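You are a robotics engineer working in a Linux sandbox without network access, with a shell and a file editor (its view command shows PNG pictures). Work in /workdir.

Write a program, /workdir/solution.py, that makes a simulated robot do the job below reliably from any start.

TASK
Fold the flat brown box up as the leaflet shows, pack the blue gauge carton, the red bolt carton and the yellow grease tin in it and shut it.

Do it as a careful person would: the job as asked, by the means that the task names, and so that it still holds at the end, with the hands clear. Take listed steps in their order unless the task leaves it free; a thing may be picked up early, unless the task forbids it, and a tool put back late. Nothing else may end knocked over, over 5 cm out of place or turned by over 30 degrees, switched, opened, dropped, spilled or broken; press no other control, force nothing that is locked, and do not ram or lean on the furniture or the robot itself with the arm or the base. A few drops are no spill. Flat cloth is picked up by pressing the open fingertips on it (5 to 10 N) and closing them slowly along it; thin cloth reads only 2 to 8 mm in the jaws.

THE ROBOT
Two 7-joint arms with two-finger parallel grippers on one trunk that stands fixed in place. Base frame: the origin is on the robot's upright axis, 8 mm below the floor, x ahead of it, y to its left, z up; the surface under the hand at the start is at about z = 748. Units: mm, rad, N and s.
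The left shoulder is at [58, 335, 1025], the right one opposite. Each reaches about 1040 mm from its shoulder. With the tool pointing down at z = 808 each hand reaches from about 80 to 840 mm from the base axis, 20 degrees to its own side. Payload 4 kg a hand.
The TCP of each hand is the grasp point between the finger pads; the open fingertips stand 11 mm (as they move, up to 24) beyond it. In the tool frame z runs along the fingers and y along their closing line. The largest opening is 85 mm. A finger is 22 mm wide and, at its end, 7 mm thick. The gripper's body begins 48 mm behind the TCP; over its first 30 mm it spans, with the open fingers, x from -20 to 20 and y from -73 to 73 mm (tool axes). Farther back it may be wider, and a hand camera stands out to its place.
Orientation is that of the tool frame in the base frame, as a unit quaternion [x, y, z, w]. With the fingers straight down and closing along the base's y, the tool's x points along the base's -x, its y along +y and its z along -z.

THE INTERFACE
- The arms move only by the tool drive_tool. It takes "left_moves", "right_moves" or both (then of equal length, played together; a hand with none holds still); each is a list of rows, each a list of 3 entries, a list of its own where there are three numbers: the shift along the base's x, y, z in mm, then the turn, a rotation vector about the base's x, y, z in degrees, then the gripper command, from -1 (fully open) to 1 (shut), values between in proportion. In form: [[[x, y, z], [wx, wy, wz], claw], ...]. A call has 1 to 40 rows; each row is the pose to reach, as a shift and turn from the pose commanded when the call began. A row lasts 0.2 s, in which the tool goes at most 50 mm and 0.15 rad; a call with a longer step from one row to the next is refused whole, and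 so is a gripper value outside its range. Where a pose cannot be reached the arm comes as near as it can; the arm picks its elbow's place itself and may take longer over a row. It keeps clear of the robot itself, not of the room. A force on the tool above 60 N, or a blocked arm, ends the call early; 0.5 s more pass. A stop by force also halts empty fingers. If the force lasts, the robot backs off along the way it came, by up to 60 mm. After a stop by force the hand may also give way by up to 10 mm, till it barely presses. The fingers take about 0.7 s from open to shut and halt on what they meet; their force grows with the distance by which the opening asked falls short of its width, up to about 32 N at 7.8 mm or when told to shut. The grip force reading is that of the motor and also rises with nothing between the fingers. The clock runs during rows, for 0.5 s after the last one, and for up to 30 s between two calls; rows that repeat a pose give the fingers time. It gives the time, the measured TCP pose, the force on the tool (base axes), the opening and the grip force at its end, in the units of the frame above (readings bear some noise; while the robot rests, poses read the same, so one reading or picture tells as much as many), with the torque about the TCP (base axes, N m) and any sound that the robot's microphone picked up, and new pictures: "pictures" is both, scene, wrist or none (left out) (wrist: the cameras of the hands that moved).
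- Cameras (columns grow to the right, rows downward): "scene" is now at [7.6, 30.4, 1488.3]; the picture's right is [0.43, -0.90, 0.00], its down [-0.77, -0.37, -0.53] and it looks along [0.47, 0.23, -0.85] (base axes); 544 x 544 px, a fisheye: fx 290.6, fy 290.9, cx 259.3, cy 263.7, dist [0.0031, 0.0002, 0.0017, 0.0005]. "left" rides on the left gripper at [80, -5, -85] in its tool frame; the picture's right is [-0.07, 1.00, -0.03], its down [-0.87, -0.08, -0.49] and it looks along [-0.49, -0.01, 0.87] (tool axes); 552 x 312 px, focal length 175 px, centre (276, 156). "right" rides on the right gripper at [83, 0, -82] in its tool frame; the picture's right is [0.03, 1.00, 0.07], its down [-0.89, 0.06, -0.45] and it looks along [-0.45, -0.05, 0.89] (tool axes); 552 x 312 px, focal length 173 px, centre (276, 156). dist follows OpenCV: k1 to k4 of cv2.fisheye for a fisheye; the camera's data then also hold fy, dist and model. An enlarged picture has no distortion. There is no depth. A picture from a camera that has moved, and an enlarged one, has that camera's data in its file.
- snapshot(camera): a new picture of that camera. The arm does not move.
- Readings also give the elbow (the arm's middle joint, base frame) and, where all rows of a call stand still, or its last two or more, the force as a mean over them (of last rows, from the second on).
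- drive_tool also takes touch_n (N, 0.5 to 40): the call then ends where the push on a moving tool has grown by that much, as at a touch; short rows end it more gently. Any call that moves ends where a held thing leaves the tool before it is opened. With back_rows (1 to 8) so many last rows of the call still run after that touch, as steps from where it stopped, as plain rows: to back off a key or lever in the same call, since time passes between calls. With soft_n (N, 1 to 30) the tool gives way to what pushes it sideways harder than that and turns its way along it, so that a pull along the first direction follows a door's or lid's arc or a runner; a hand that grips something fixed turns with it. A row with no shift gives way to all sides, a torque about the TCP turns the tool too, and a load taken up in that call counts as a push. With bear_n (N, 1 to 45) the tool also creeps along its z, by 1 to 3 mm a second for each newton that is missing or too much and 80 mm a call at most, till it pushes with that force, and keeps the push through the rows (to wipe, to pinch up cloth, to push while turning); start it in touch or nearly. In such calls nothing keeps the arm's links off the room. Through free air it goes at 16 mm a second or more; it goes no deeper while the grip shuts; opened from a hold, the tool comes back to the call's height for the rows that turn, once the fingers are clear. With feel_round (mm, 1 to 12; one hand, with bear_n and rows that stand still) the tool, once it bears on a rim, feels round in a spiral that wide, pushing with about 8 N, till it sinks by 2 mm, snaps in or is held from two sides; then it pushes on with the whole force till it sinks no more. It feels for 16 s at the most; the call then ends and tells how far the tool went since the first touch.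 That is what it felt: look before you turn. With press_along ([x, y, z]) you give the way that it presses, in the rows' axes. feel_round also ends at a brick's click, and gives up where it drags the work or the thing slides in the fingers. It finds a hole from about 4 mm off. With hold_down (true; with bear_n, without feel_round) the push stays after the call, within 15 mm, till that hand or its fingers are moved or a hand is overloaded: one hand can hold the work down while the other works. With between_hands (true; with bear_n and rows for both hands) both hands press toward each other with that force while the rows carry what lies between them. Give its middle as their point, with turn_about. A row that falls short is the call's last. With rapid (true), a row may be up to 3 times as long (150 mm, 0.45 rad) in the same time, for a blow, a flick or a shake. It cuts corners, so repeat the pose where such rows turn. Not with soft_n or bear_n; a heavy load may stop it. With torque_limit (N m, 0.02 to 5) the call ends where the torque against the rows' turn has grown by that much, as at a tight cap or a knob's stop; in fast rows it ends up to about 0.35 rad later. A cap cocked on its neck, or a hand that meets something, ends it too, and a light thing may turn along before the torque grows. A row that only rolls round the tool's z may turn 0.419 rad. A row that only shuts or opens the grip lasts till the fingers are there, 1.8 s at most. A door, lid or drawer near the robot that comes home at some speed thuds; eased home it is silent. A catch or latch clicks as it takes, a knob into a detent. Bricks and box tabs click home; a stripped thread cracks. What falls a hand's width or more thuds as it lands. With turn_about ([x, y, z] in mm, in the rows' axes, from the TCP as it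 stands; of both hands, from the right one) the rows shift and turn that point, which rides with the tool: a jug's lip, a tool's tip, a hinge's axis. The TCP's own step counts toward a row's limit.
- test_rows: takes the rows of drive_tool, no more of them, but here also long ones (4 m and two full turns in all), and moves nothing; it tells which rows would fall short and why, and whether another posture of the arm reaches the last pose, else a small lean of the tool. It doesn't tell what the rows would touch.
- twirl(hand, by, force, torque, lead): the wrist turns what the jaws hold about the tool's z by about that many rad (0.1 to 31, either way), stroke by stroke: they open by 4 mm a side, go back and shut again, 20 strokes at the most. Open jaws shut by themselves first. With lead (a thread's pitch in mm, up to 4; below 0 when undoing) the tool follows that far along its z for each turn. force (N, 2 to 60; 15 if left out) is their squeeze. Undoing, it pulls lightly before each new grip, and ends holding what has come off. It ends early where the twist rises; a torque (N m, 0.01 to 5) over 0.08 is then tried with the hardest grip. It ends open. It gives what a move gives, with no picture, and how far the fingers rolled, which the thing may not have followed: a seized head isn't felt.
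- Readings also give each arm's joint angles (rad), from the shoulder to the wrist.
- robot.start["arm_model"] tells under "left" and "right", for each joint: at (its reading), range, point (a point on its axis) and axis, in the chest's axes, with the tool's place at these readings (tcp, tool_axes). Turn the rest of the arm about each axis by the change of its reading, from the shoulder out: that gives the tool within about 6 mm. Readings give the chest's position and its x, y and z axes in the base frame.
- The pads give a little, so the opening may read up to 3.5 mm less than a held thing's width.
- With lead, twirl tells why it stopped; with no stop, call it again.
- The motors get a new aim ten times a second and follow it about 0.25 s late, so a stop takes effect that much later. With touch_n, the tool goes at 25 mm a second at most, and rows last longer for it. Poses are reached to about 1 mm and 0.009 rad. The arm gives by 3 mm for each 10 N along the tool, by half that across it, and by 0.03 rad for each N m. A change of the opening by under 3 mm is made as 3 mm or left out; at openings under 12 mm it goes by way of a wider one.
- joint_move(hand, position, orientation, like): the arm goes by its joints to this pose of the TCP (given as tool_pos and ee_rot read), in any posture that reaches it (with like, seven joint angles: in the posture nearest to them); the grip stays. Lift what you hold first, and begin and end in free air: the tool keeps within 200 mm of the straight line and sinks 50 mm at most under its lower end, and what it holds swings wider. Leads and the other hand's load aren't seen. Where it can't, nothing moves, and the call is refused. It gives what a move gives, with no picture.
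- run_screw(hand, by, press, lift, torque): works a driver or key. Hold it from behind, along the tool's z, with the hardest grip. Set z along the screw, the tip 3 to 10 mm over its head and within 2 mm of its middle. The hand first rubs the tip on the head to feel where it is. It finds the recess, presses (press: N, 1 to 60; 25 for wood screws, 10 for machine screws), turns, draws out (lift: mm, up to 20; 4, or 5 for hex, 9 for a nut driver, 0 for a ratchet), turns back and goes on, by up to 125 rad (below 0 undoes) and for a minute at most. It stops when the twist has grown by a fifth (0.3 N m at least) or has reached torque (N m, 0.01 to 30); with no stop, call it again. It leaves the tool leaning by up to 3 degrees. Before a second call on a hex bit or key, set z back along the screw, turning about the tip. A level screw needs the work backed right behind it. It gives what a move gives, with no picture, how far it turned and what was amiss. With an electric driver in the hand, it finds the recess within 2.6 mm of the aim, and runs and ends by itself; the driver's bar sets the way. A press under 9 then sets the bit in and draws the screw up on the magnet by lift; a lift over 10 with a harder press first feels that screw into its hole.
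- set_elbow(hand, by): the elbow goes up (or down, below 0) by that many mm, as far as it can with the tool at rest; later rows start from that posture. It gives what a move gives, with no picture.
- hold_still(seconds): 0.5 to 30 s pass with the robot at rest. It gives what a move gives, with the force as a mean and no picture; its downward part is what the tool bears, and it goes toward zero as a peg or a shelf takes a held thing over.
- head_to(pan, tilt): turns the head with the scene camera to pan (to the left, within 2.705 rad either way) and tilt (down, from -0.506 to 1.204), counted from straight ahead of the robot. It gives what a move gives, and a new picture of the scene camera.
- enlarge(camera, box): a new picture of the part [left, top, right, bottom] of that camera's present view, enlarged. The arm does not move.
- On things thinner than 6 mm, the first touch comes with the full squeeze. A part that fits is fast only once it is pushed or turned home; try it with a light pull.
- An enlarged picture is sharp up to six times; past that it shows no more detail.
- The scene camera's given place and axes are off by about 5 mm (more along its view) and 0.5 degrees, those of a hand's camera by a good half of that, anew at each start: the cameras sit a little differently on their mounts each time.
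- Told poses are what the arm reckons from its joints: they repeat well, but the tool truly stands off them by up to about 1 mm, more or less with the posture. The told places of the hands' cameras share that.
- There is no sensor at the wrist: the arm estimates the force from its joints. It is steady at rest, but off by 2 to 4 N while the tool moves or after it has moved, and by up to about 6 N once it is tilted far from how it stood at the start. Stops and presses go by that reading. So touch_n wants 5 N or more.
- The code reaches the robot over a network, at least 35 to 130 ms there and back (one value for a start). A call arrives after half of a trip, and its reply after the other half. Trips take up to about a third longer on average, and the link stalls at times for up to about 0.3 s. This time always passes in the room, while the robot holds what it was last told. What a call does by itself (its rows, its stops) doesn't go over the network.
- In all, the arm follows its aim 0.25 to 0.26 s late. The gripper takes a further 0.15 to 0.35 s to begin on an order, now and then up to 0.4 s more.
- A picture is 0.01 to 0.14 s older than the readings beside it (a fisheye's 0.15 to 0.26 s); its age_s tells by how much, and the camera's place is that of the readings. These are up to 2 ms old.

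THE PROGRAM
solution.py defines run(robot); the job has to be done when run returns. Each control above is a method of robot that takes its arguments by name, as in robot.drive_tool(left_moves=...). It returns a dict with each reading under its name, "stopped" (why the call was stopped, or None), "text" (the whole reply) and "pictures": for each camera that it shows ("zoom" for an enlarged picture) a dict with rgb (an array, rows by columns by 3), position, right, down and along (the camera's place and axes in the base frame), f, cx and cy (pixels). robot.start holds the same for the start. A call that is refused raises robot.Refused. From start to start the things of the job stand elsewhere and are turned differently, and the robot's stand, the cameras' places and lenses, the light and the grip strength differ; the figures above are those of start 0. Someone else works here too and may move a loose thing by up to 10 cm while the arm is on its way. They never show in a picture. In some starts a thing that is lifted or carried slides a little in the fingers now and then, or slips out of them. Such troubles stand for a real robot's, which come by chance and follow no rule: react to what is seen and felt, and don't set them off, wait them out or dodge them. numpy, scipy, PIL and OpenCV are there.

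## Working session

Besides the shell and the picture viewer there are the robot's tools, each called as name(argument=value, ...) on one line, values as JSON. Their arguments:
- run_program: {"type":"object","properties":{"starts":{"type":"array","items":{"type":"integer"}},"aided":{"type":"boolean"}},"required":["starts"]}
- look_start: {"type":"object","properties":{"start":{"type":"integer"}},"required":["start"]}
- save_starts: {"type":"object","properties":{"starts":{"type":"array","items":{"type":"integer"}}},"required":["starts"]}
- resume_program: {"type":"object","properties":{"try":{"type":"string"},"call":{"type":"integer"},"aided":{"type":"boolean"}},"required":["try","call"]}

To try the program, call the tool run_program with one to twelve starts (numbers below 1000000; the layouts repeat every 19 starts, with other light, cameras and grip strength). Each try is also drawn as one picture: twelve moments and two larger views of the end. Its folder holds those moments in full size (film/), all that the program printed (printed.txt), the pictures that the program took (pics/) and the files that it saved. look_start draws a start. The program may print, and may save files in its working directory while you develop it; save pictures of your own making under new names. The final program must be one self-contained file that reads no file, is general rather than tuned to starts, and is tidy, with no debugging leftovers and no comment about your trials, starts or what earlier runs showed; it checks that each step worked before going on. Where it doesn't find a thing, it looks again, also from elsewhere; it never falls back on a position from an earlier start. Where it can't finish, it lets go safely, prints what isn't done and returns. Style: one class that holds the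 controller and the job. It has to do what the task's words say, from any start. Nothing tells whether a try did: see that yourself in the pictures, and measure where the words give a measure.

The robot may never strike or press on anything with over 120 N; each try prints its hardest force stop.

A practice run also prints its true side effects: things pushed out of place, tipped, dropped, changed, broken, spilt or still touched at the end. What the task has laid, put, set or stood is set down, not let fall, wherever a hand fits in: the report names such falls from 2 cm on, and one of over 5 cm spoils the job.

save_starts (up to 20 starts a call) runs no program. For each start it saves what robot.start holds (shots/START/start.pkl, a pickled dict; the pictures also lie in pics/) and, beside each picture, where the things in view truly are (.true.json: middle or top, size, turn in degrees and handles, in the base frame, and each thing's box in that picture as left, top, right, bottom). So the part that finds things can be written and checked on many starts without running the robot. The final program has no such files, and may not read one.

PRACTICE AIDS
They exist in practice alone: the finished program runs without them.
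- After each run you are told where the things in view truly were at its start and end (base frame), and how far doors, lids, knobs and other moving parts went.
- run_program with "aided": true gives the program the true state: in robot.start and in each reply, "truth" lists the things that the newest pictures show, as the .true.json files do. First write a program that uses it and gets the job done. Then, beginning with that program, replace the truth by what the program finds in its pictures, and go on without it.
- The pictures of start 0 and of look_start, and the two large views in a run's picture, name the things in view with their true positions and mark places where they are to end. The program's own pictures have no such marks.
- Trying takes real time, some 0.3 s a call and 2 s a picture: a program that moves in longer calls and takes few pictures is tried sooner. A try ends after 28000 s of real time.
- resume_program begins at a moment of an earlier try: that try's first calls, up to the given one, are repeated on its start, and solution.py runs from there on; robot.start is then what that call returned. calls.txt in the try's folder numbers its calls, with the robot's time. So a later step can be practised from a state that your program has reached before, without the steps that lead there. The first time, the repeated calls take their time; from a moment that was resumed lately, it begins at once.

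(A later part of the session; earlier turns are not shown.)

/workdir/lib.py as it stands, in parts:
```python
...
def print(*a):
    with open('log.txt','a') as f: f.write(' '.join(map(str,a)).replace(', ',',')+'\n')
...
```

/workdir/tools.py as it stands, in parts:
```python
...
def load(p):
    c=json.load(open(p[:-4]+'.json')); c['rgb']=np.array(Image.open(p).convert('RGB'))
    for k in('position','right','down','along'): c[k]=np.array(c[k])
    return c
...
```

View /workdir/pics/s.png

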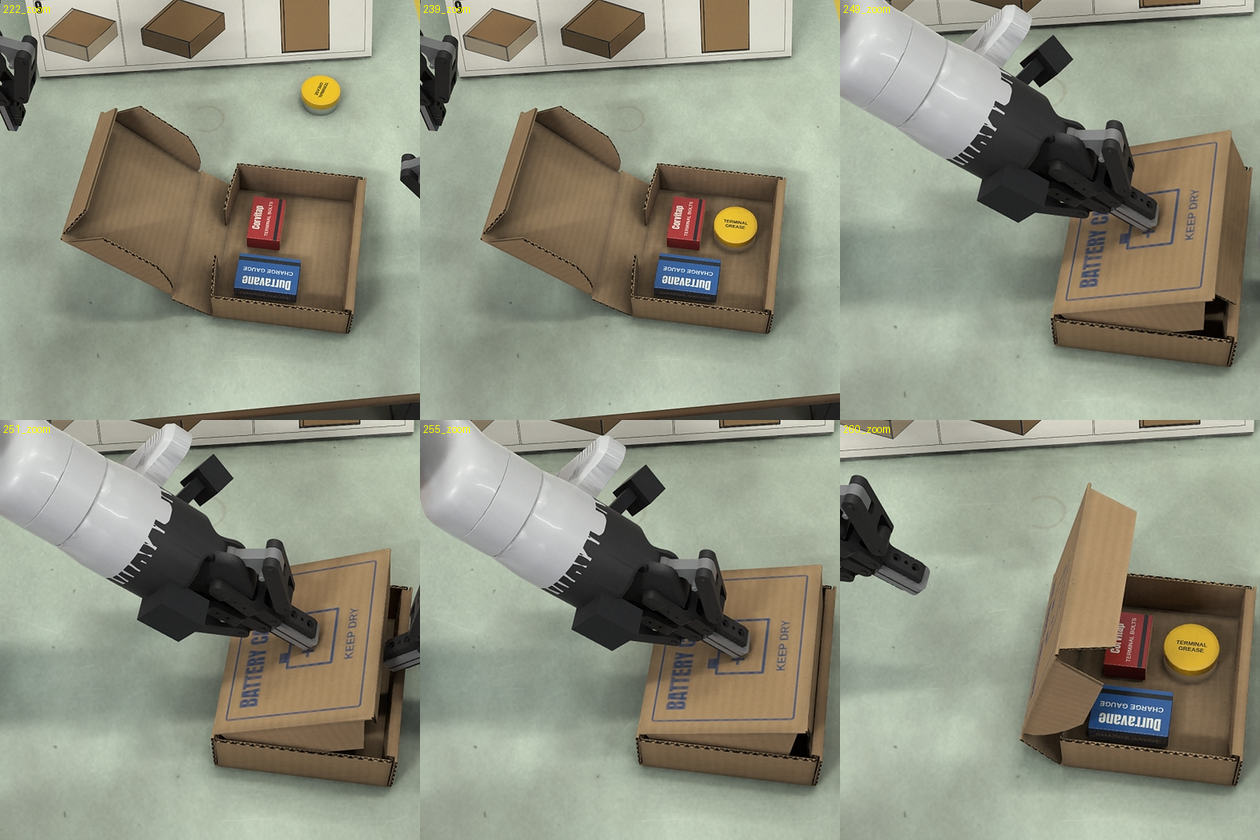

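```bash
cd /workdir && ls && cat lib.py
```

```text
__pycache__
e1.py
e2.py
e3.py
e4.py
e5.py
e6.py
e7.py
e8.py
e9.py
geo.py
kin.py
last.sh
lay.py
lib.py
mk.sh
pics
runs
shots
solution.py
st1.py
st2.py
start0
survey.py
tools.py
import re
import numpy as np
from scipy.spatial.transform import Rotation as Rot

def print(*a):
    with open('log.txt','a') as f: f.write(' '.join(map(str,a)).replace(', ',',')+'\n')
def rz(a): return Rot.from_euler('z',a,degrees=True).as_matrix()
def rv(ax,a): return Rot.from_rotvec(np.radians(a)*np.array(ax,float)/np.linalg.norm(ax)).as_matrix()
DOWN=np.diag([1.,-1,-1])
def tip_len(w):
    s=-0.094+w/114.3
    return 11+57.15*(np.sqrt(1-s*s)-0.7593)
def ori(yaw,lean=0,toward=0):
    """yaw about z; the hand's top leans by lean toward the azimuth toward"""
    t=np.radians(toward)
    return rv([-np.sin(t),np.cos(t),0],lean)@rz(yaw)@DOWN
SHORT={'left side':'Ls','right side':'Rs','left front ear':'LFe','right front ear':'RFe','left back ear':'LBe','right back ear':'RBe','front wall':'F','wall top':'T','inner wall':'I','back wall':'B','lid':'Lid','left lid wing':'Lw','right lid wing':'Rw','lid flap':'Fl'}
class C:
    def __init__(s,robot):
        s.r=robot; s.last=robot.start; s.cmd={}; s.w={}; s.T={}
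        for h in('left','right'):
            s.sync(h); w=s.last[h+'_gripper_width']; s.w[h]=85 if w>83 else (0 if w<2 else w)
        s.note(s.last)
    def note(s,r):
        if 'left_tool_pos' in r: s.last=r
        s.now={t['name']:t for t in r.get('truth',[])}
        s.T.update(s.now)
        x=[l for l in r['text'].split('\n') if l and not l.startswith(('left','right','clock','chest','head','stopped in','picture'))]
        x=[l for l in x if 'times; it' not in l and 'stops so far' not in l]
        if x: print('TXT',x[0][:200])
        return r
    def frame(s):
        b=s.T['flat brown box']; s.o=np.array(b['centre']); s.o[2]-=1.5; a=b['yaw']
        s.B=rz(a); s.yaw=a
    def meas(s,h): return np.array(s.last[h+'_tool_pos']),Rot.from_quat(s.last[h+'_ee_rot']).as_matrix()
    def sync(s,h): s.cmd[h]=s.meas(h)
    def tip(s,h,cmd=False):
        p,R=s.cmd[h] if cmd else s.meas(h); return s.B.T@(p+R[:,2]*tip_len(s.w[h])-s.o)
    def rot(s,h): return s.B.T@s.cmd[h][1]
    def force(s,h): return s.B.T@np.array(s.last[h+'_ft_force'])
    def world(s,p,R,w):
        R=s.B@R; return s.o+s.B@np.array(p,float)-R[:,2]*tip_len(w),R
    def angles(s):
        b=s.now.get('flat brown box'); old=s.__dict__.setdefault('old',{})
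        new={v:f"{s.now['flat brown box '+k]['now']:.0f}".replace('-0','0') for k,v in SHORT.items() if 'flat brown box '+k in s.now}
        if b: new['box']=f"{b['centre']},{b['yaw']},{b['tilt']}".replace('.0','')
        out=' '.join(f'{k}={v}' for k,v in new.items() if old.get(k,'0')!=v); old.update(new); return out
    def log(s,tag,h='right'):
        r=s.last
        extra=[l for l in r['text'].split('\n') if not l.startswith(('left_','right_','clock','chest','head','left joints','right joints','stops so'))]
        extra=[l.replace('the force on the tool changed by as much as was asked','touch').split('; the commanded')[0] for l in extra]
        print(tag,h[0],'tip',np.round(s.tip(h),1).tolist(),'F',np.round(s.force(h),1).tolist(),'oth',np.round(s.force('left' if h=='right' else 'right')).astype(int).tolist(),*(['w',r[h+'_gripper_width']] if r[h+'_gripper_width']>0.3 else []),s.angles(),' '.join(extra)[:300])
    def rows(s,h,way,v):
        p0=s.tip(h,True); R0=s.rot(h); w0=s.w[h]; out=[]
        for wp in way:
            p=np.array(wp[0],float) if wp[0] is not None else p0
            R=wp[1] if len(wp)>1 and wp[1] is not None else R0
            w=wp[2] if len(wp)>2 and wp[2] is not None else w0
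            d=Rot.from_matrix(R@R0.T).as_rotvec(); a=np.linalg.norm(d)
            n=max(1,int(np.ceil(max(np.linalg.norm(p-p0)/min(v*0.2,42),a/0.14)-1e-6)))
            for i in range(1,n+1):
                t=i/n; ww=w0+(w-w0)*t
                out.append((*s.world(p0+(p-p0)*t,Rot.from_rotvec(d*t).as_matrix()@R0,ww),ww))
            p0,R0,w0=p,R,w
        return out
    def go(s,h,way,v=150,**kw): return s.both({h:way},v,**kw)
    def both(s,ways,v=150,**kw):
        rows={h:s.rows(h,w,v) for h,w in ways.items()}; n=max(map(len,rows.values()))
        for h in rows: rows[h]+=[rows[h][-1]]*(n-len(rows[h]))
        k=0
        while k<n:
            a={}
            for h in rows:
                p0,R0=s.cmd[h]
                a[h+'_moves']=[[(p-p0).tolist(),Rot.from_matrix(R@R0.T).as_rotvec(degrees=True).tolist(),float(np.clip(1-2*w/85,-1,1))] for p,R,w in rows[h][k:k+40]]
            r=s.note(s.r.drive_tool(**a,**kw))
            if r['stopped'] and 'left the tool' in r['stopped']:
                pass
                j=k+int(re.search(r'row (\d+)',r['text']).group(1))-1
                for h in rows: s.sync(h); s.w[h]=rows[h][j][2]
                rest={h:[(s.B.T@(p+R[:,2]*tip_len(w)-s.o),s.B.T@R,w) for p,R,w in rows[h][j:]] for h in rows}
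                return s.both(rest,v*1.01,**kw)
            for h in rows:
                p,R,w=rows[h][k:k+40][-1]; s.cmd[h]=(p,R); s.w[h]=w
                if r['stopped'] or 'out of reach' in r['text'] or 'bear_n' in kw or 'soft_n' in kw: s.sync(h)
            if r['stopped']: break
            k+=40
        return r
    def jm(s,h,p,R,like=None):
        P,Rw=s.world(p,R,s.w[h]); kw={'like':list(like)} if like is not None else {}
        r=s.note(s.r.joint_move(hand=h,position=P.tolist(),orientation=Rot.from_matrix(Rw).as_quat().tolist(),**kw)); s.sync(h); return r
    def arm_az(s,h,P): return np.degrees(np.arctan2(P[1]-(335 if h=='left' else -335),P[0]-58))
    def split(s,h,P,Rw):
        z=-Rw[:,2]; ax=np.cross([0,0,1],z); n=np.linalg.norm(ax); t=ax/max(n,1e-9)*np.arctan2(n,z[2])
        x=Rot.from_rotvec(-t).apply(Rw[:,0]); a0=s.arm_az(h,P)+(-12 if h=='left' else 12)
        return t,a0+(np.degrees(np.arctan2(x[1],x[0]))-a0+180)%360-180
    def best(s,h,az):
        return az if np.cos(np.radians(az+s.yaw-s.arm_az(h,s.o)))>0 else az+180
    def fly(s,h,p,R,w=None,z=110):
        p0=s.tip(h,True); t0,a0=s.split(h,*s.cmd[h]); t1,a1=s.split(h,*s.world(p,R,0))
        A=np.array([p0[0],p0[1],max(z,p0[2])]); Bp=np.array([p[0],p[1],max(z,p[2])]); w=s.w[h] if w is None else w
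        n=int(max(abs(a1-a0)/7.5+np.linalg.norm(t1-t0)/0.2,np.linalg.norm(A-Bp)/40))+1
        way=[(A,)]+[(A+(Bp-A)*k,s.B.T@Rot.from_rotvec(t0+(t1-t0)*k).as_matrix()@rz(a0+(a1-a0)*k)@DOWN,w) for k in np.linspace(0,1,n+1)[1:]]+[(p,)]
        return s.go(h,way,200)
    def aim(s):
        d=s.o-np.array([0,0,1488]); r=s.note(s.r.head_to(pan=float(np.arctan2(d[1],d[0])),tilt=float(np.arctan2(-d[2],np.hypot(d[0],d[1]))))); s.cam=r['pictures']['scene']
    def shot(s,half=75):
        s.note(s.r.enlarge(camera='scene',box=[262-half,264-half,262+half,264+half]))
def ang(c,n): return c.now['flat brown box '+n]['now']
def corner(th,lean,r,L):
    """(outward, up) of the pushing face's lower edge, from the hinge"""
    t=np.radians(th); l=np.radians(lean); u=np.array([np.cos(t),np.sin(t)]); n=np.array([np.sin(t),-np.cos(t)])
    if th+lean>=90: return r*u+1.5*n+[0,1.5]
    return L*u+1.5*n+[0,1.5]-(L-r)*np.array([np.sin(l),np.cos(l)])
```

```bash
cd /workdir && cat st1.py st2.py
```

```text
def H(c,e): return 'left' if (e>0)==(np.cos(np.radians(c.yaw))>0) else 'right'
def hold(c,e,y,lean,f=35):
    h=H(c,e); R=ori(c.best(h,0),lean,90*e); z=3+7*np.sin(np.radians(lean))
    c.fly(h,[0,e*y,z+5],R,0)
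    c.go(h,[(None,)]*8,bear_n=f,hold_down=True,press_along=[0,0,-1]); c.log('hold',h); c.frame()
def park(c,e):
    h=H(c,e); c.fly(h,[0,e*170,120],ori(c.best(h,0)),0); c.sync(h)
def side(c,e,sx,wait=0):
    h=H(c,e); y=30*e; w=85
    def wp(q,lean):
        R=ori(90*e,lean,90-90*sx); l=np.radians(lean)
        return np.array([sx*(81.3+q[0]-w/2*np.cos(l)),y,q[1]+w/2*np.sin(l)]),R
    c.fly(h,*wp([53,6],3.5),w)
    c.go(h,[wp([53,-5],3.5)],v=8,touch_n=5); z=c.tip(h)[2]-wp([0,0],3.5)[0][2]; c.log('touch',h)
    c.go(h,[wp([50,z-1],3.5),wp([40,z-1],3.5)],v=20); c.log('push',h)
    way=[]
    for a in range(4,65,4):
        t=np.radians(a); r=40+max(0,a-48)/4; way.append(wp([r*np.cos(t),z+r*np.sin(t)],3.5+max(0,a-48)/2))
    c.go(h,way[:6],v=25); c.log('lift',h)
    c.go(h,way[6:],v=25); c.log('lift',h)
    c.go(h,[wp(corner(a,12,max(36,45-(a-60)/3),47),12) for a in range(72,143,7)]+[(None,)]*wait,v=40); c.log('over',h)
    c.go(h,[wp(corner(a,12,38,47),12) for a in (125,110,95,80,65)]+[wp([25,80],5)],v=100); c.log('rel',h); c.frame()
def ear(c,e,sx,n=1,wait=0):
    h=H(c,e); R=ori(c.best(h,0)); way=[]
    for a in range(-20,141,10):
        t=np.radians(a); way.append(([sx*(86-42*np.sin(t)+15*np.cos(t)),e*(68.2+42*np.cos(t)+13*np.sin(t)),24],))
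    c.fly(h,way[0][0],R,0,z=80)
    for i in range(n):
        c.go(h,way[8*i:]+[(None,)]*wait,v=60); c.log('ear',h)
        c.go(h,way[:7:-2],v=100)
    c.go(h,[(c.tip(h,True)+[0,0,56],)]); c.log('rel',h); c.frame()
def chain(F,T,I,r):
    """outer face point of the inner wall (outward from the front hinge, up), and the wall's direction"""
    u=lambda a:np.array([np.cos(np.radians(a)),np.sin(np.radians(a))])
    return 47.1*u(F)+6.8*u(F+T)+r*u(F+T+I)+1.5*u(F+T+I-90)+[0,1.5]
def fw(c,q,lean,w,off):
    """pose whose tip-line point, off mm inward of the middle, is at q"""
    l=np.radians(lean)
    return np.array([0,-(71.6+q[0]+off*np.cos(l)),q[1]-off*np.sin(l)]),ori(c.best(H(c,-1),0),lean,-90),w
def front_lift(c):
    h=H(c,-1)
    def wp(q,lean,w=85): return fw(c,q,lean,w,-w/2)
    c.fly(h,*wp([105,6],3.5))
    c.go(h,[wp([105,-5],3.5)],v=8,touch_n=5); z=c.tip(h)[2]-wp([0,0],3.5)[0][2]; c.log('touch',h)
    c.go(h,[wp([102,z-1],3.5),wp([92.5,z-1],3.5)],v=25); c.log('push',h)
    c.go(h,[wp([52+40.5*np.cos(t),z+40.5*np.sin(t)],3.5) for t in np.radians(np.arange(5,56,5))]+[(None,)]*5,v=25); c.log('lift',h)
    c.go(h,[wp([52+r*np.cos(t),z+r*np.sin(t)],3.5) for t,r in zip(np.radians([45,35,25,20]),(43,47,52,58))],v=50); c.log('rel',h)
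    c.go(h,[wp([110,5],15,40),(None,),(None,),wp([100,5],15,40)],v=50)
    def on(F,T,I,lap=11): return wp(chain(F,T,I,44.5)-lap*np.array([.26,.97]),15,40)
    c.go(h,[on(4,10,14),on(10,13,16),on(20,17,19)],v=30); c.log('lift2',h)
    c.go(h,[on(30,22,22),wp(chain(40,28,28,33),15,40)],v=30); c.log('lift2',h)
    c.go(h,[wp(chain(48,34,34,30),15,40),wp(chain(58,42,42,27),15,40)]+[(None,)]*5,v=30); c.log('curl',h); c.shot()
    c.go(h,[wp(chain(46,33,33,40),15,40),wp([80,75],15,40),wp([90,110],15,40)]); c.log('rel',h)
def front_roll(c):
    h=H(c,-1); L=40
    inner=lambda q,w: fw(c,q,L,w,w/2+7)
    c.fly(h,*inner([100,47],35))
    c.go(h,[inner(chain(25,19,19,22),35),inner(chain(45,22,22,20),50),inner([12,66],50)],v=40); c.log('b1',h)
    c.go(h,[fw(c,[40,28],L,50,-25),fw(c,[25,30],L,50,-25)],v=40); c.log('b2',h); c.shot()
    for o,z,l,w in ((12,36,40,50),(3,38,40,50),(3,37,30,45),(3,35,20,42),(3,32,10,39),(3,26,0,33),(2,17,0,22),(1.5,14,0,14),(1.1,14,0,9),(-.9,14,0,5)):
        c.go(h,[fw(c,[o,z],l,w,-w/2)],v=20); c.log(f'roll{l},{w}',h)
        if w in(45,33,5): c.shot()
    c.go(h,[(None,None,25)]); c.go(h,[(c.tip(h,True)+[0,0,70],),([0,-150,110],)]); c.log('rel',h); c.shot()
def panel(P,az,cam):
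    u=np.array([np.cos(np.radians(az)),np.sin(np.radians(az)),0]); P=np.array([*P,0.])
    def wp(q,lean,w=85):
        l=np.radians(lean); return P+u*(q[0]-w/2*np.cos(l))+[0,0,q[1]+w/2*np.sin(l)],ori(cam,lean,az),w
    return wp,P,u
def pry(c,h,P,az,cam,L,pre=4):
    wp,P,u=panel(P,az,cam)
    c.fly(h,*wp([L+8,6],3.5))
    c.go(h,[wp([L+8,-3],3.5)],v=8,touch_n=5); z=c.tip(h)[2]-wp([0,0],3.5)[0][2]; c.log('touch',h)
    c.go(h,[wp([L+6,z-.5],3.5),wp([L-12,z-.5],3.5)],v=8,touch_n=6); c.log('edge',h)
    d=(c.tip(h)-wp([L,0],3.5)[0])@u; print('edge off',round(d,1)); P+=u*d
    arc=lambda a,r: wp([r*np.cos(np.radians(a)),z-.5+r*np.sin(np.radians(a))],3.5)
    c.go(h,[arc(0,L-pre)],v=25); c.log('push',h)
    c.go(h,[arc(a,L-pre) for a in range(5,61,5)]+[(None,)]*5,v=25); c.log('lift',h)
    c.go(h,[arc(50,L-4),arc(40,L),arc(28,L+5),arc(22,L+10)],v=50); c.log('rel',h)
    return wp
def over(c,h,wp,L,wait=75,top=152):
    c.go(h,[wp([L+10,4],15,40),(None,),(None,),wp([L-2,4],15,40)],v=50)
    c.go(h,[wp(corner(a,15,L-10,L),15,40) for a in list(range(30,top,8))+[top]]+[(None,)]*wait,v=40); c.log('over',h)
    c.go(h,[wp(corner(a,15,L-9,L),15,40) for a in (125,110,95,80,65)]+[wp([25,80],5,40)],v=100); c.log('rel',h)
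def bw(c,q,lean,w,off):
    l=np.radians(lean)
    return np.array([0,(71.6+q[0]+off*np.cos(l)),q[1]-off*np.sin(l)]),ori(c.best(H(c,1),0),lean,90),w
def hold2(c,h,y,lean,toward,cam=None,f=35,z0=110):
    R=ori(c.best(h,0) if cam is None else cam,lean,toward); z=3+9*np.sin(np.radians(lean))
    c.fly(h,[0,y,z+5],R,0,z=z0)
    c.go(h,[(None,)]*8,bear_n=f,hold_down=True,press_along=[0,0,-1]); c.log('hold',h)
uy=lambda a:np.array([0,np.cos(np.radians(a)),np.sin(np.radians(a))])
def back_up(c):
    h=H(c,1); g=H(c,-1); cam=c.best(h,0)
    wp=pry(c,h,(0,251.5),90,cam,37.5)
    c.go(h,[wp([50,7],30,25),(None,),(None,),wp([33,7],30,25)],v=50)
    c.go(h,[wp(np.maximum(corner(a,30,17,37.5),[0,7]),30,25) for a in (40,50,60)],v=40)
    at=lambda B,Lid,f:([0,71.6,1.5]+47.1*uy(B)+132.8*uy(B+Lid)+17*uy(f),ori(cam,90-f,90))
    c.go(h,[(*at(0,0,60),0)],v=15); c.go(h,[(None,)]*3); c.log('pinch',h)
    way=[at(B,min(B,15),max(60,B+12)) for B in range(0,91,6)]
    c.go(h,way,v=80); c.log('up',h); c.shot(100); c.go(h,[(None,)]*40)
    c.go(h,[at(B,max(0,B-66)/2,max(60,B+12)) for B in range(84,47,-6)],v=80); c.log('rest',h)
    c.sync(g); c.go(g,[([0,0,70],),([0,-60,170],)],v=100); c.sync(g)
    c.go(h,[at(B,0,60) for B in range(42,-1,-6)],v=80); c.log('down',h)
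    return wp
```

```bash
cd /workdir && cat e5.py e8.py e9.py mk.sh last.sh; ls runs 2>/dev/null | tail; ls -d */ 
```

```text
def run(robot):
    c=C(robot); c.frame(); c.aim()
    park(c,1); hold(c,-1,25,40)
    side(c,1,1,75); side(c,1,-1,75)
    ear(c,1,1,1,25); ear(c,1,-1,1,25)
    park(c,1); park(c,-1); c.shot(); c.frame(); hold(c,1,50,30)
    ear(c,-1,1,1,25); ear(c,-1,-1,1,25)
    front_lift(c); c.shot(); front_roll(c)
def run(robot):
    c=C(robot); c.shot(100); c.frame(); g='right'; h='left'
    hold2(c,g,10,27,-90,-90); c.frame()
    wp=back_up(c); c.shot(100)
    hold2(c,g,150,30,-90,z0=170); c.shot(100)
    c.go(h,[(None,None,20)]); c.log('free',h)
    over(c,h,wp,37.5)
    over(c,h,pry(c,h,(77.2,205),0,90,38),38); over(c,h,pry(c,h,(-77.2,205),180,90,38),38)
    c.fly(h,[0,330,150],ori(0)); c.shot(100)
    c.sync(g); c.go(g,[([0,71.6,8]+78*uy(a),) for a in range(0,71,10)]+[([0,90,170],)],v=40); c.log('rel',g); c.shot(100)
    c.go(g,[([0,71.6,1.5]+148*uy(a),) for a in range(110,161,5)],v=60); c.log('down',g)
    park(c,-1); c.log('end',g); c.shot(100)
def pack(c):
    for n,h,xy,az in(('blue gauge carton','left',(-34,20),90),('red bolt carton','left',(33,29),0),('yellow grease tin','right',(32,-25),90)):
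        t=c.T[n]; p=c.B.T@(np.array(t['centre'])-c.o); p[2]=8; w=t['size'][1]
        c.fly(h,p,ori(c.best(h,t['yaw']-c.yaw)),w+25,z=190); f0=c.force(h)
        for k in (8,5,2,-1,-4):
            r=c.go(h,[(None,None,w+k),(None,)]); print(w+k,r[h+'_gripper_width'],r[h+'_gripper_force'])
        c.go(h,[(p+[0,0,60],)]); r=c.note(c.r.hold_still(seconds=1)); c.log('lift',h)
        c.fly(h,[*xy,20],ori(c.best(h,az)),z=190); r=c.note(c.r.hold_still(seconds=1)); c.log('over',h)
        c.go(h,[([*xy,5],)],v=10,touch_n=5); c.log('set',h); c.go(h,[(None,None,w+8)]); c.go(h,[([*xy,190],)]); c.note(c.r.hold_still(seconds=1)); c.log('up',h)
        if n[0]!='b': c.fly(h,[0,280 if h=='left' else -170,190],ori(0)); c.shot()
def shut(c):
    h=H(c,1); g=H(c,-1); L=50
    c.fly(g,*fw(c,[-3,56],25,9,4.5)); c.go(g,[fw(c,[-3,42],25,9,4.5)],v=8,touch_n=5); c.log('rim',g)
    c.go(g,[(c.tip(g,True)-[0,0,6],)],v=10)
    inner=lambda q,l=L: bw(c,q,l,0,7); pol=lambda r,a:np.array([r*np.cos(np.radians(a)),r*np.sin(np.radians(a))])
    lid=lambda r,a:[0,48.6]+pol(r,a)+pol(1.5+max(0,14*np.sin(np.radians(a+L-180))),a-90)
    c.fly(h,*inner([180,55]),z=190)
    c.go(h,[inner(pol(160,a)) for a in range(20,76,11)]+[inner(lid(85,90))],v=80); c.log('a',h)
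    c.go(h,[inner(lid(r,a)) for r,a in((75,105),(75,120),(78,132),(81,142),(84,147))],v=40); c.log('b',h)
    c.go(g,[fw(c,[3,58],25,9,4.5),fw(c,[14,68],45,0,7)],v=40); c.log('off',g)
    c.go(h,[inner(lid(88,159))],v=25); c.log('c',h); c.shot(60)
    c.go(g,[fw(c,[-15,70],45,0,7)],v=25); c.log('flap',g); c.shot(60)
    for r,a in((90,164),(92,168)):
        r=c.go(h,[inner(lid(r,a))],v=25); c.log(f'l{a}',h)
        if r['stopped'] or np.linalg.norm(c.force(h))>12: c.shot(60); return
    c.go(g,[fw(c,[60,90],45,0,7)],v=80); c.log('off',g); c.shot(60)
    L=20; c.go(h,[inner(lid(110,172),20),inner(lid(115,183),20)]+[(None,)]*25,v=25); c.log('home',h)
    c.go(h,[inner(lid(115,160),20),inner([100,130])]); c.log('rel',h)
    c.r.hold_still(seconds=20); c.shot(60); c.log('end',h)
def run(robot):
    c=C(robot); c.shot(100); c.frame(); pack(c); c.frame(); shut(c)
#!/bin/bash
cat lib.py "$@" > solution.py && python3 -m py_compile solution.py
#!/bin/bash
d=$(ls -d runs/* | tail -1); echo $d; cat $d/log.txt | cut -c1-${2:-330}
python3 -c "
from tools import *
f=[x for x in sorted(glob.glob('$d/pics/*.png')) if '/000_' not in x and 'scene' not in x]
if f: sheet(f[-${3:-6}:],'pics/s.png',${1:-3} if len(f)!=4 else 2,w=(1260//${1:-3} if len(f)>2 else None))
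"
017_start5
018_start5
019_start5
020_start5
021_start5
022_start5
023_start5
024_start5
025_start5
026_start5
__pycache__/
pics/
runs/
shots/
start0/
```

```bash
cd /workdir && cat runs/026_start5/log.txt | cut -c1-260; tail -45 runs/026_start5/calls.txt | cut -c1-150; ls runs/026_start5 runs/026_start5/pics | head -60; ls pics
```

```text
50.0 50.5 0.1
47.0 47.3 0.1
44.0 44.4 0.0
41.0 42.0 3.6
38.0 41.2 27.5
lift l tip [147.8,152.7,69.3] F [-0.5,-1.3,1.1] oth [0,0,0] w 41.2 Rs=89 LFe=90 RBe=84 F=90 T=81 I=98 B=36 Lid=7 Rw=87 Fl=87 box=[443,9,737],-5,0 
over l tip [-33.9,19.3,21.3] F [-0.2,-1.5,2.7] oth [0,0,0] w 41.2 Ls=89 LBe=84 Lw=87 
set l tip [-34.0,19.1,12.1] F [-2.1,-0.9,3.1] oth [0,0,0] w 41.2  stopped in row 8 (left hand): touch
up l tip [-34.3,20.1,189.2] F [0.5,-1.7,0.6] oth [0,0,0] w 50.5  
44.0 44.4 0.0
41.0 41.2 0.1
38.0 38.3 0.1
35.0 35.7 2.5
32.0 35.1 27.9
lift l tip [162.7,251.0,67.0] F [-0.0,-0.6,-0.3] oth [0,0,0] w 35.1  
over l tip [32.5,29.3,19.2] F [-0.7,-1.1,0.8] oth [0,0,0] w 35.1  
set l tip [32.8,29.8,10.1] F [-1.6,-1.5,2.3] oth [0,0,0] w 35.1  stopped in row 8 (left hand): touch
up l tip [32.6,28.8,190.1] F [-1.0,-2.2,1.0] oth [0,0,0] w 44.4  
55.0 55.7 0.0
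52.0 52.5 0.1
49.0 49.6 0.1
46.0 47.3 3.4
43.0 47.3 33.2
lift r tip [225.0,-12.3,67.7] F [0.2,0.1,-0.5] oth [0,-2,1] w 47.3  
over r tip [30.8,-25.3,19.6] F [-0.0,0.1,-2.0] oth [0,-2,1] w 47.3  
set r tip [31.7,-25.3,9.7] F [-1.0,0.4,-0.2] oth [0,-2,1] w 47.3  stopped in row 8 (right hand): touch
up r tip [31.6,-25.9,189.9] F [-0.1,0.4,-0.7] oth [0,-2,1] w 56.0  
rim r tip [-0.2,-73.5,47.3] F [0.3,-0.1,1.7] oth [0,-2,2] w 9.3  stopped in row 8 (right hand): touch
a l tip [-1.5,77.2,128.1] F [2.3,0.0,-0.9] oth [-1,-1,12] LFe=91 B=79 Lid=16 
b l tip [-0.8,8.9,93.7] F [1.2,1.8,0.9] oth [-1,-1,12] LBe=90 RBe=90 B=90 Lid=55 
off r tip [-0.2,-89.9,62.9] F [0.1,0.5,0.0] oth [1,2,1] LFe=90 Lid=54 
c l tip [-0.8,-2.7,82.3] F [1.8,-2.1,1.5] oth [0,1,0] Lid=65 box=[443,4,737],-5,0 
flap r tip [0.4,-61.2,64.9] F [0.3,-1.3,-0.3] oth [1,-3,3] Lid=64 Fl=110 
l164 l tip [0.3,-5.8,78.2] F [1.5,2.4,3.7] oth [1,-2,-1] Lid=69 Fl=113 
l168 l tip [0.8,-9.8,75.1] F [1.1,4.0,5.6] oth [1,-3,-3] Lid=71 Fl=126 box=[444,1,737],-5,0 
off r tip [-0.4,-136.5,84.9] F [1.0,1.3,0.4] oth [3,0,1] Lid=74 Fl=98 
home l tip [-0.1,-36.9,47.3] F [1.3,-1.7,3.5] oth [1,2,1] Lid=91 Lw=88 Rw=88 Fl=89 
rel l tip [-0.2,174.8,124.1] F [1.0,-1.1,-1.9] oth [0,0,0] LBe=86 B=52 Lid=54 Lw=87 Rw=87 Fl=87 
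end l tip [-0.2,174.8,124.1] F [1.0,-1.1,-1.9] oth [0,0,0]  
170 439.6 s drive_tool
171 441.1 s hold_still
172 444.9 s drive_tool
173 446.4 s hold_still
174 448.4 s drive_tool
175 449.7 s drive_tool
176 451.4 s drive_tool
177 452.9 s hold_still
178 455.4 s drive_tool
179 455.5 s enlarge
180 459.4 s drive_tool
181 461.6 s drive_tool
182 462.5 s drive_tool
183 463.9 s drive_tool
184 464.9 s drive_tool
185 466.2 s drive_tool
186 467.1 s drive_tool
187 468.7 s hold_still
188 474.0 s drive_tool
189 475.5 s hold_still
190 477.7 s drive_tool
191 478.9 s drive_tool
192 480.9 s drive_tool
193 482.4 s hold_still
194 485.7 s drive_tool
195 485.8 s enlarge
196 487.7 s drive_tool
197 489.9 s drive_tool
198 491.0 s drive_tool
199 494.5 s drive_tool
200 498.1 s drive_tool
201 500.8 s drive_tool
202 502.4 s drive_tool
203 503.8 s drive_tool
204 503.8 s enlarge
205 505.5 s drive_tool
206 505.6 s enlarge
207 506.5 s drive_tool
208 507.5 s drive_tool
209 509.0 s drive_tool
210 509.1 s enlarge
211 516.2 s drive_tool
212 519.3 s drive_tool
213 539.8 s hold_still
214 539.9 s enlarge
runs/026_start5:
calls.txt
film
film.png
log.txt
pics
printed.txt
solution.py

runs/026_start5/pics:
189_zoom.json
189_zoom.png
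190_zoom.json
190_zoom.png
222_zoom.json
222_zoom.png
239_zoom.json
239_zoom.png
249_zoom.json
249_zoom.png
251_zoom.json
251_zoom.png
255_zoom.json
255_zoom.png
260_zoom.json
260_zoom.png
all.png
leaf.png
ortho.png
s.png
s2.png
```

View /workdir/pics/s.png

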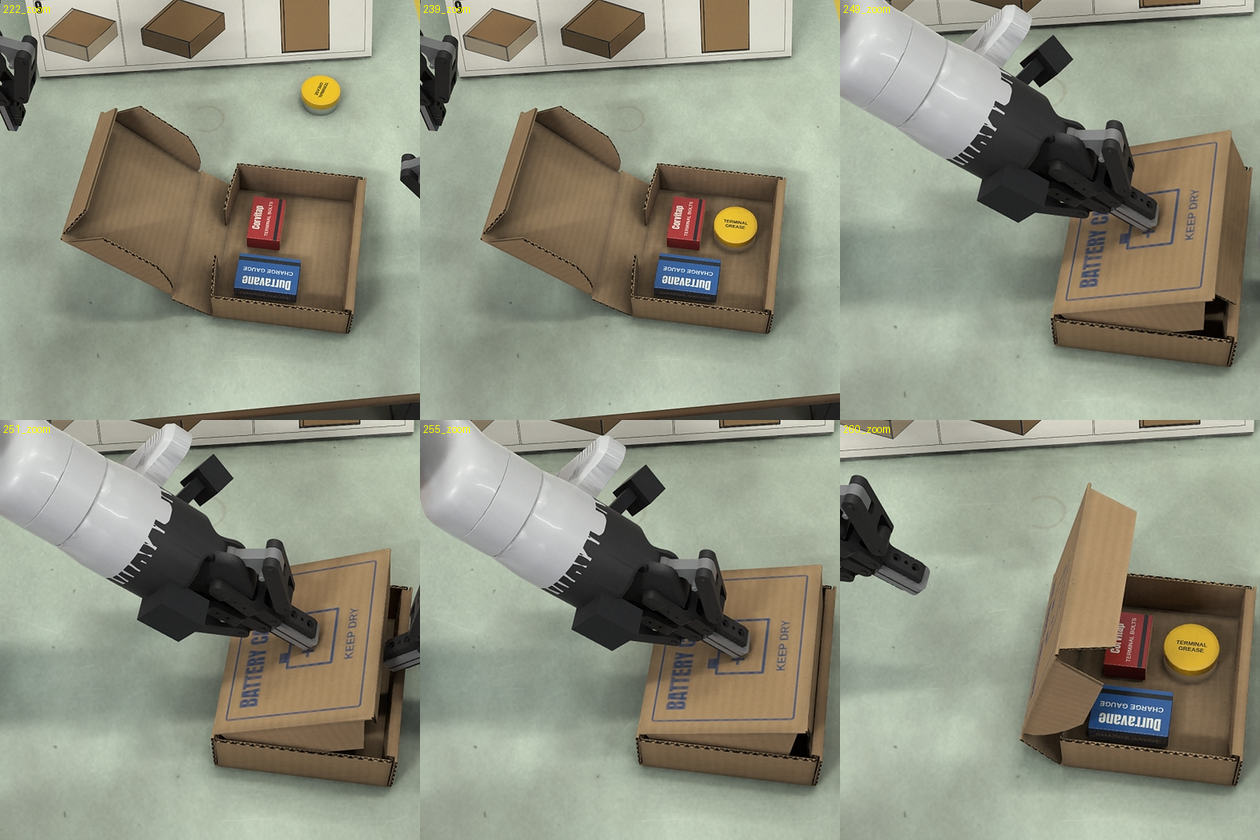

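View /workdir/pics/leaf.png

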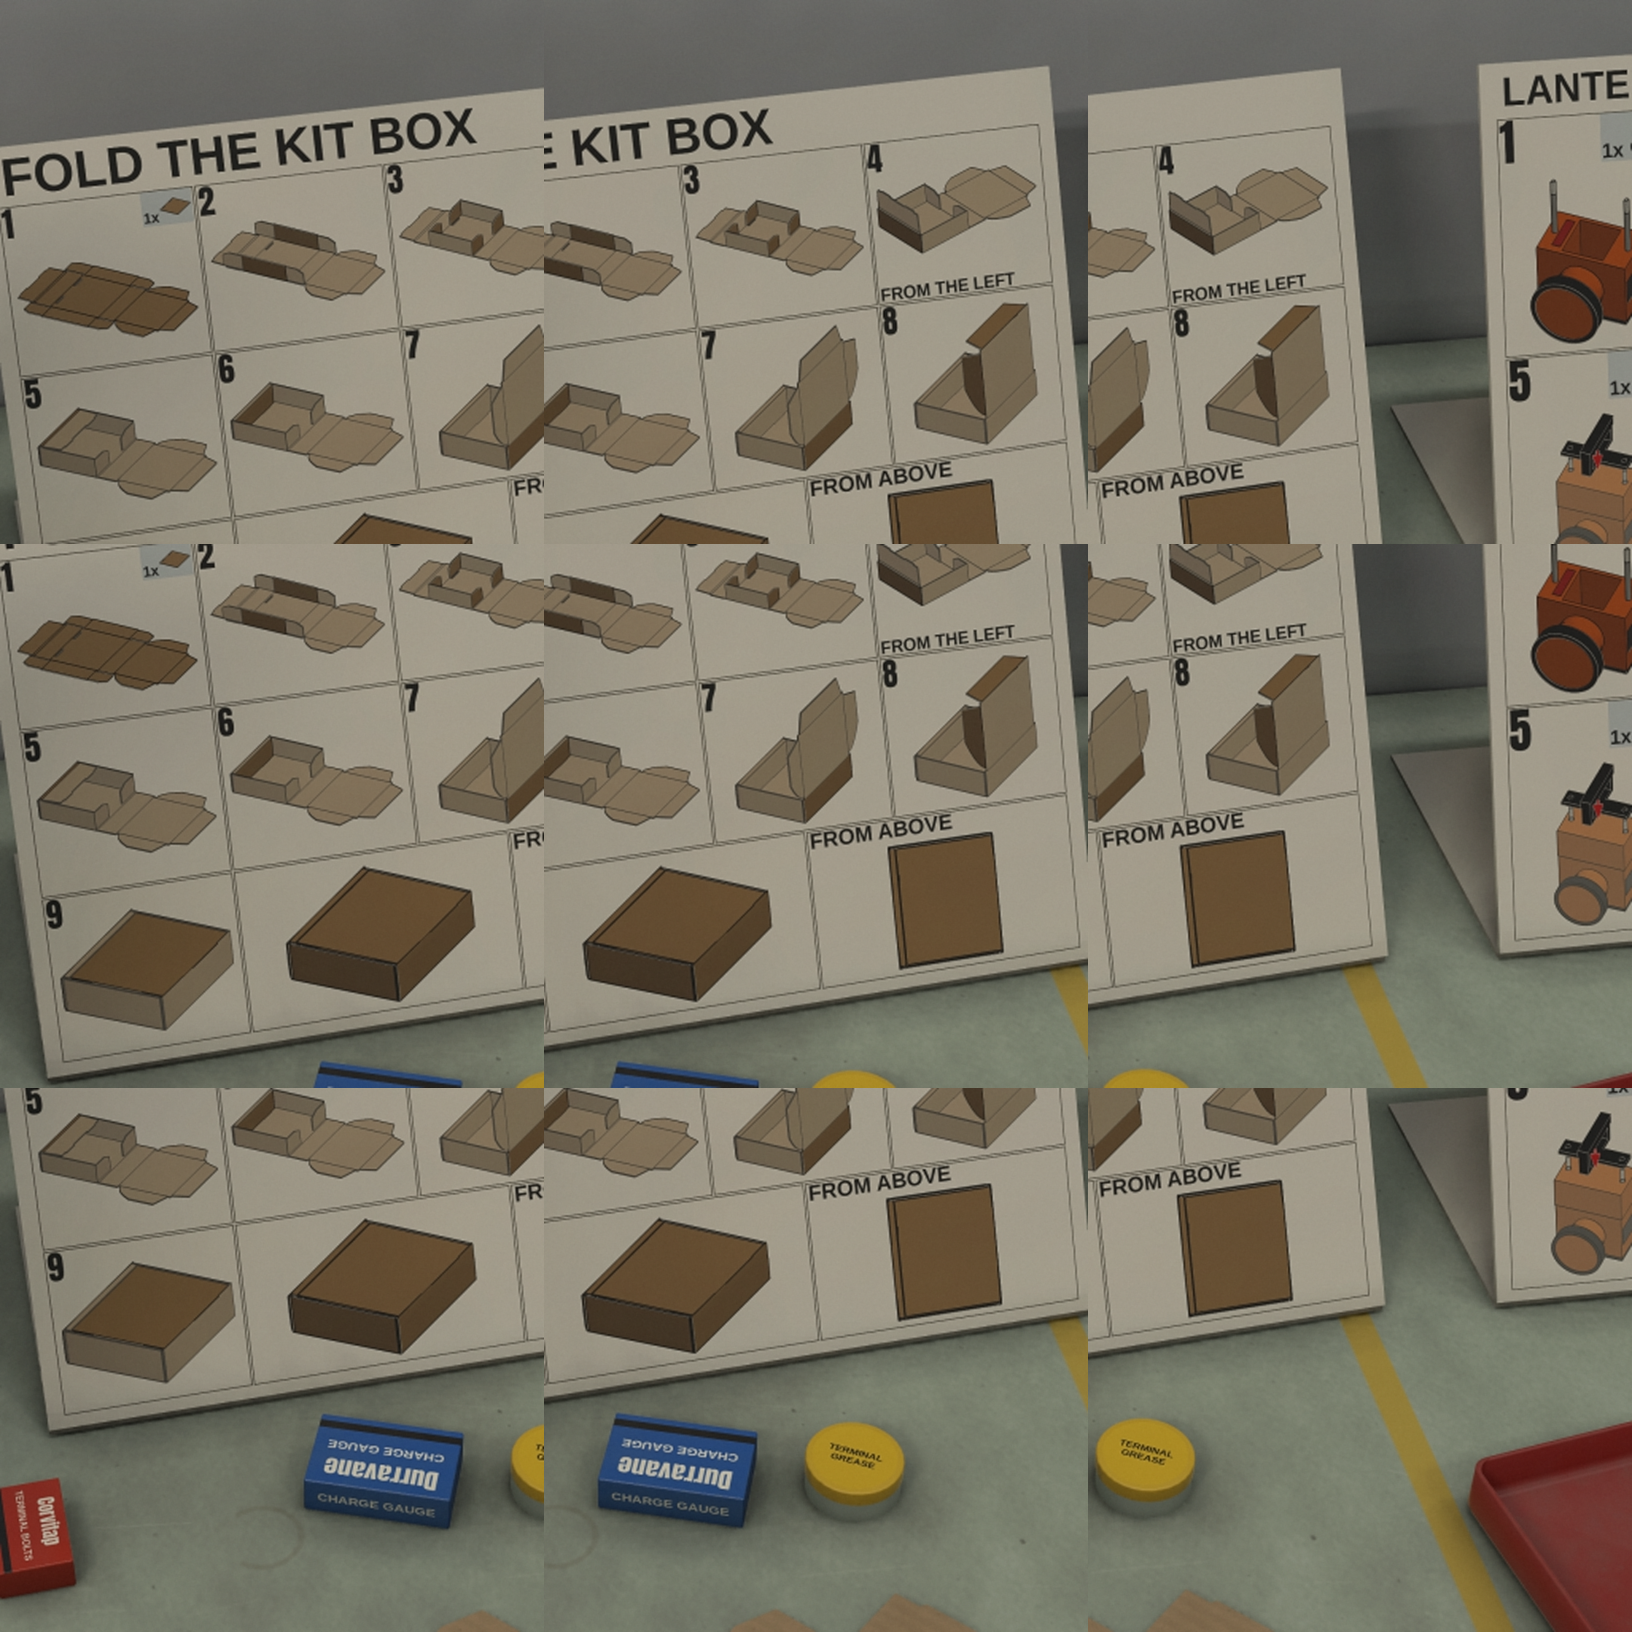

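```bash
cd /workdir && cat runs/026_start5/printed.txt | tail -40 | cut -c1-300; python3 -c "
import json,glob
f=sorted(glob.glob('shots/5/pics/*scene*.true.json'))[0]
for t in json.load(open(f)): print(json.dumps(t)[:420])
"
```

```text
"time_s"
"things"
```

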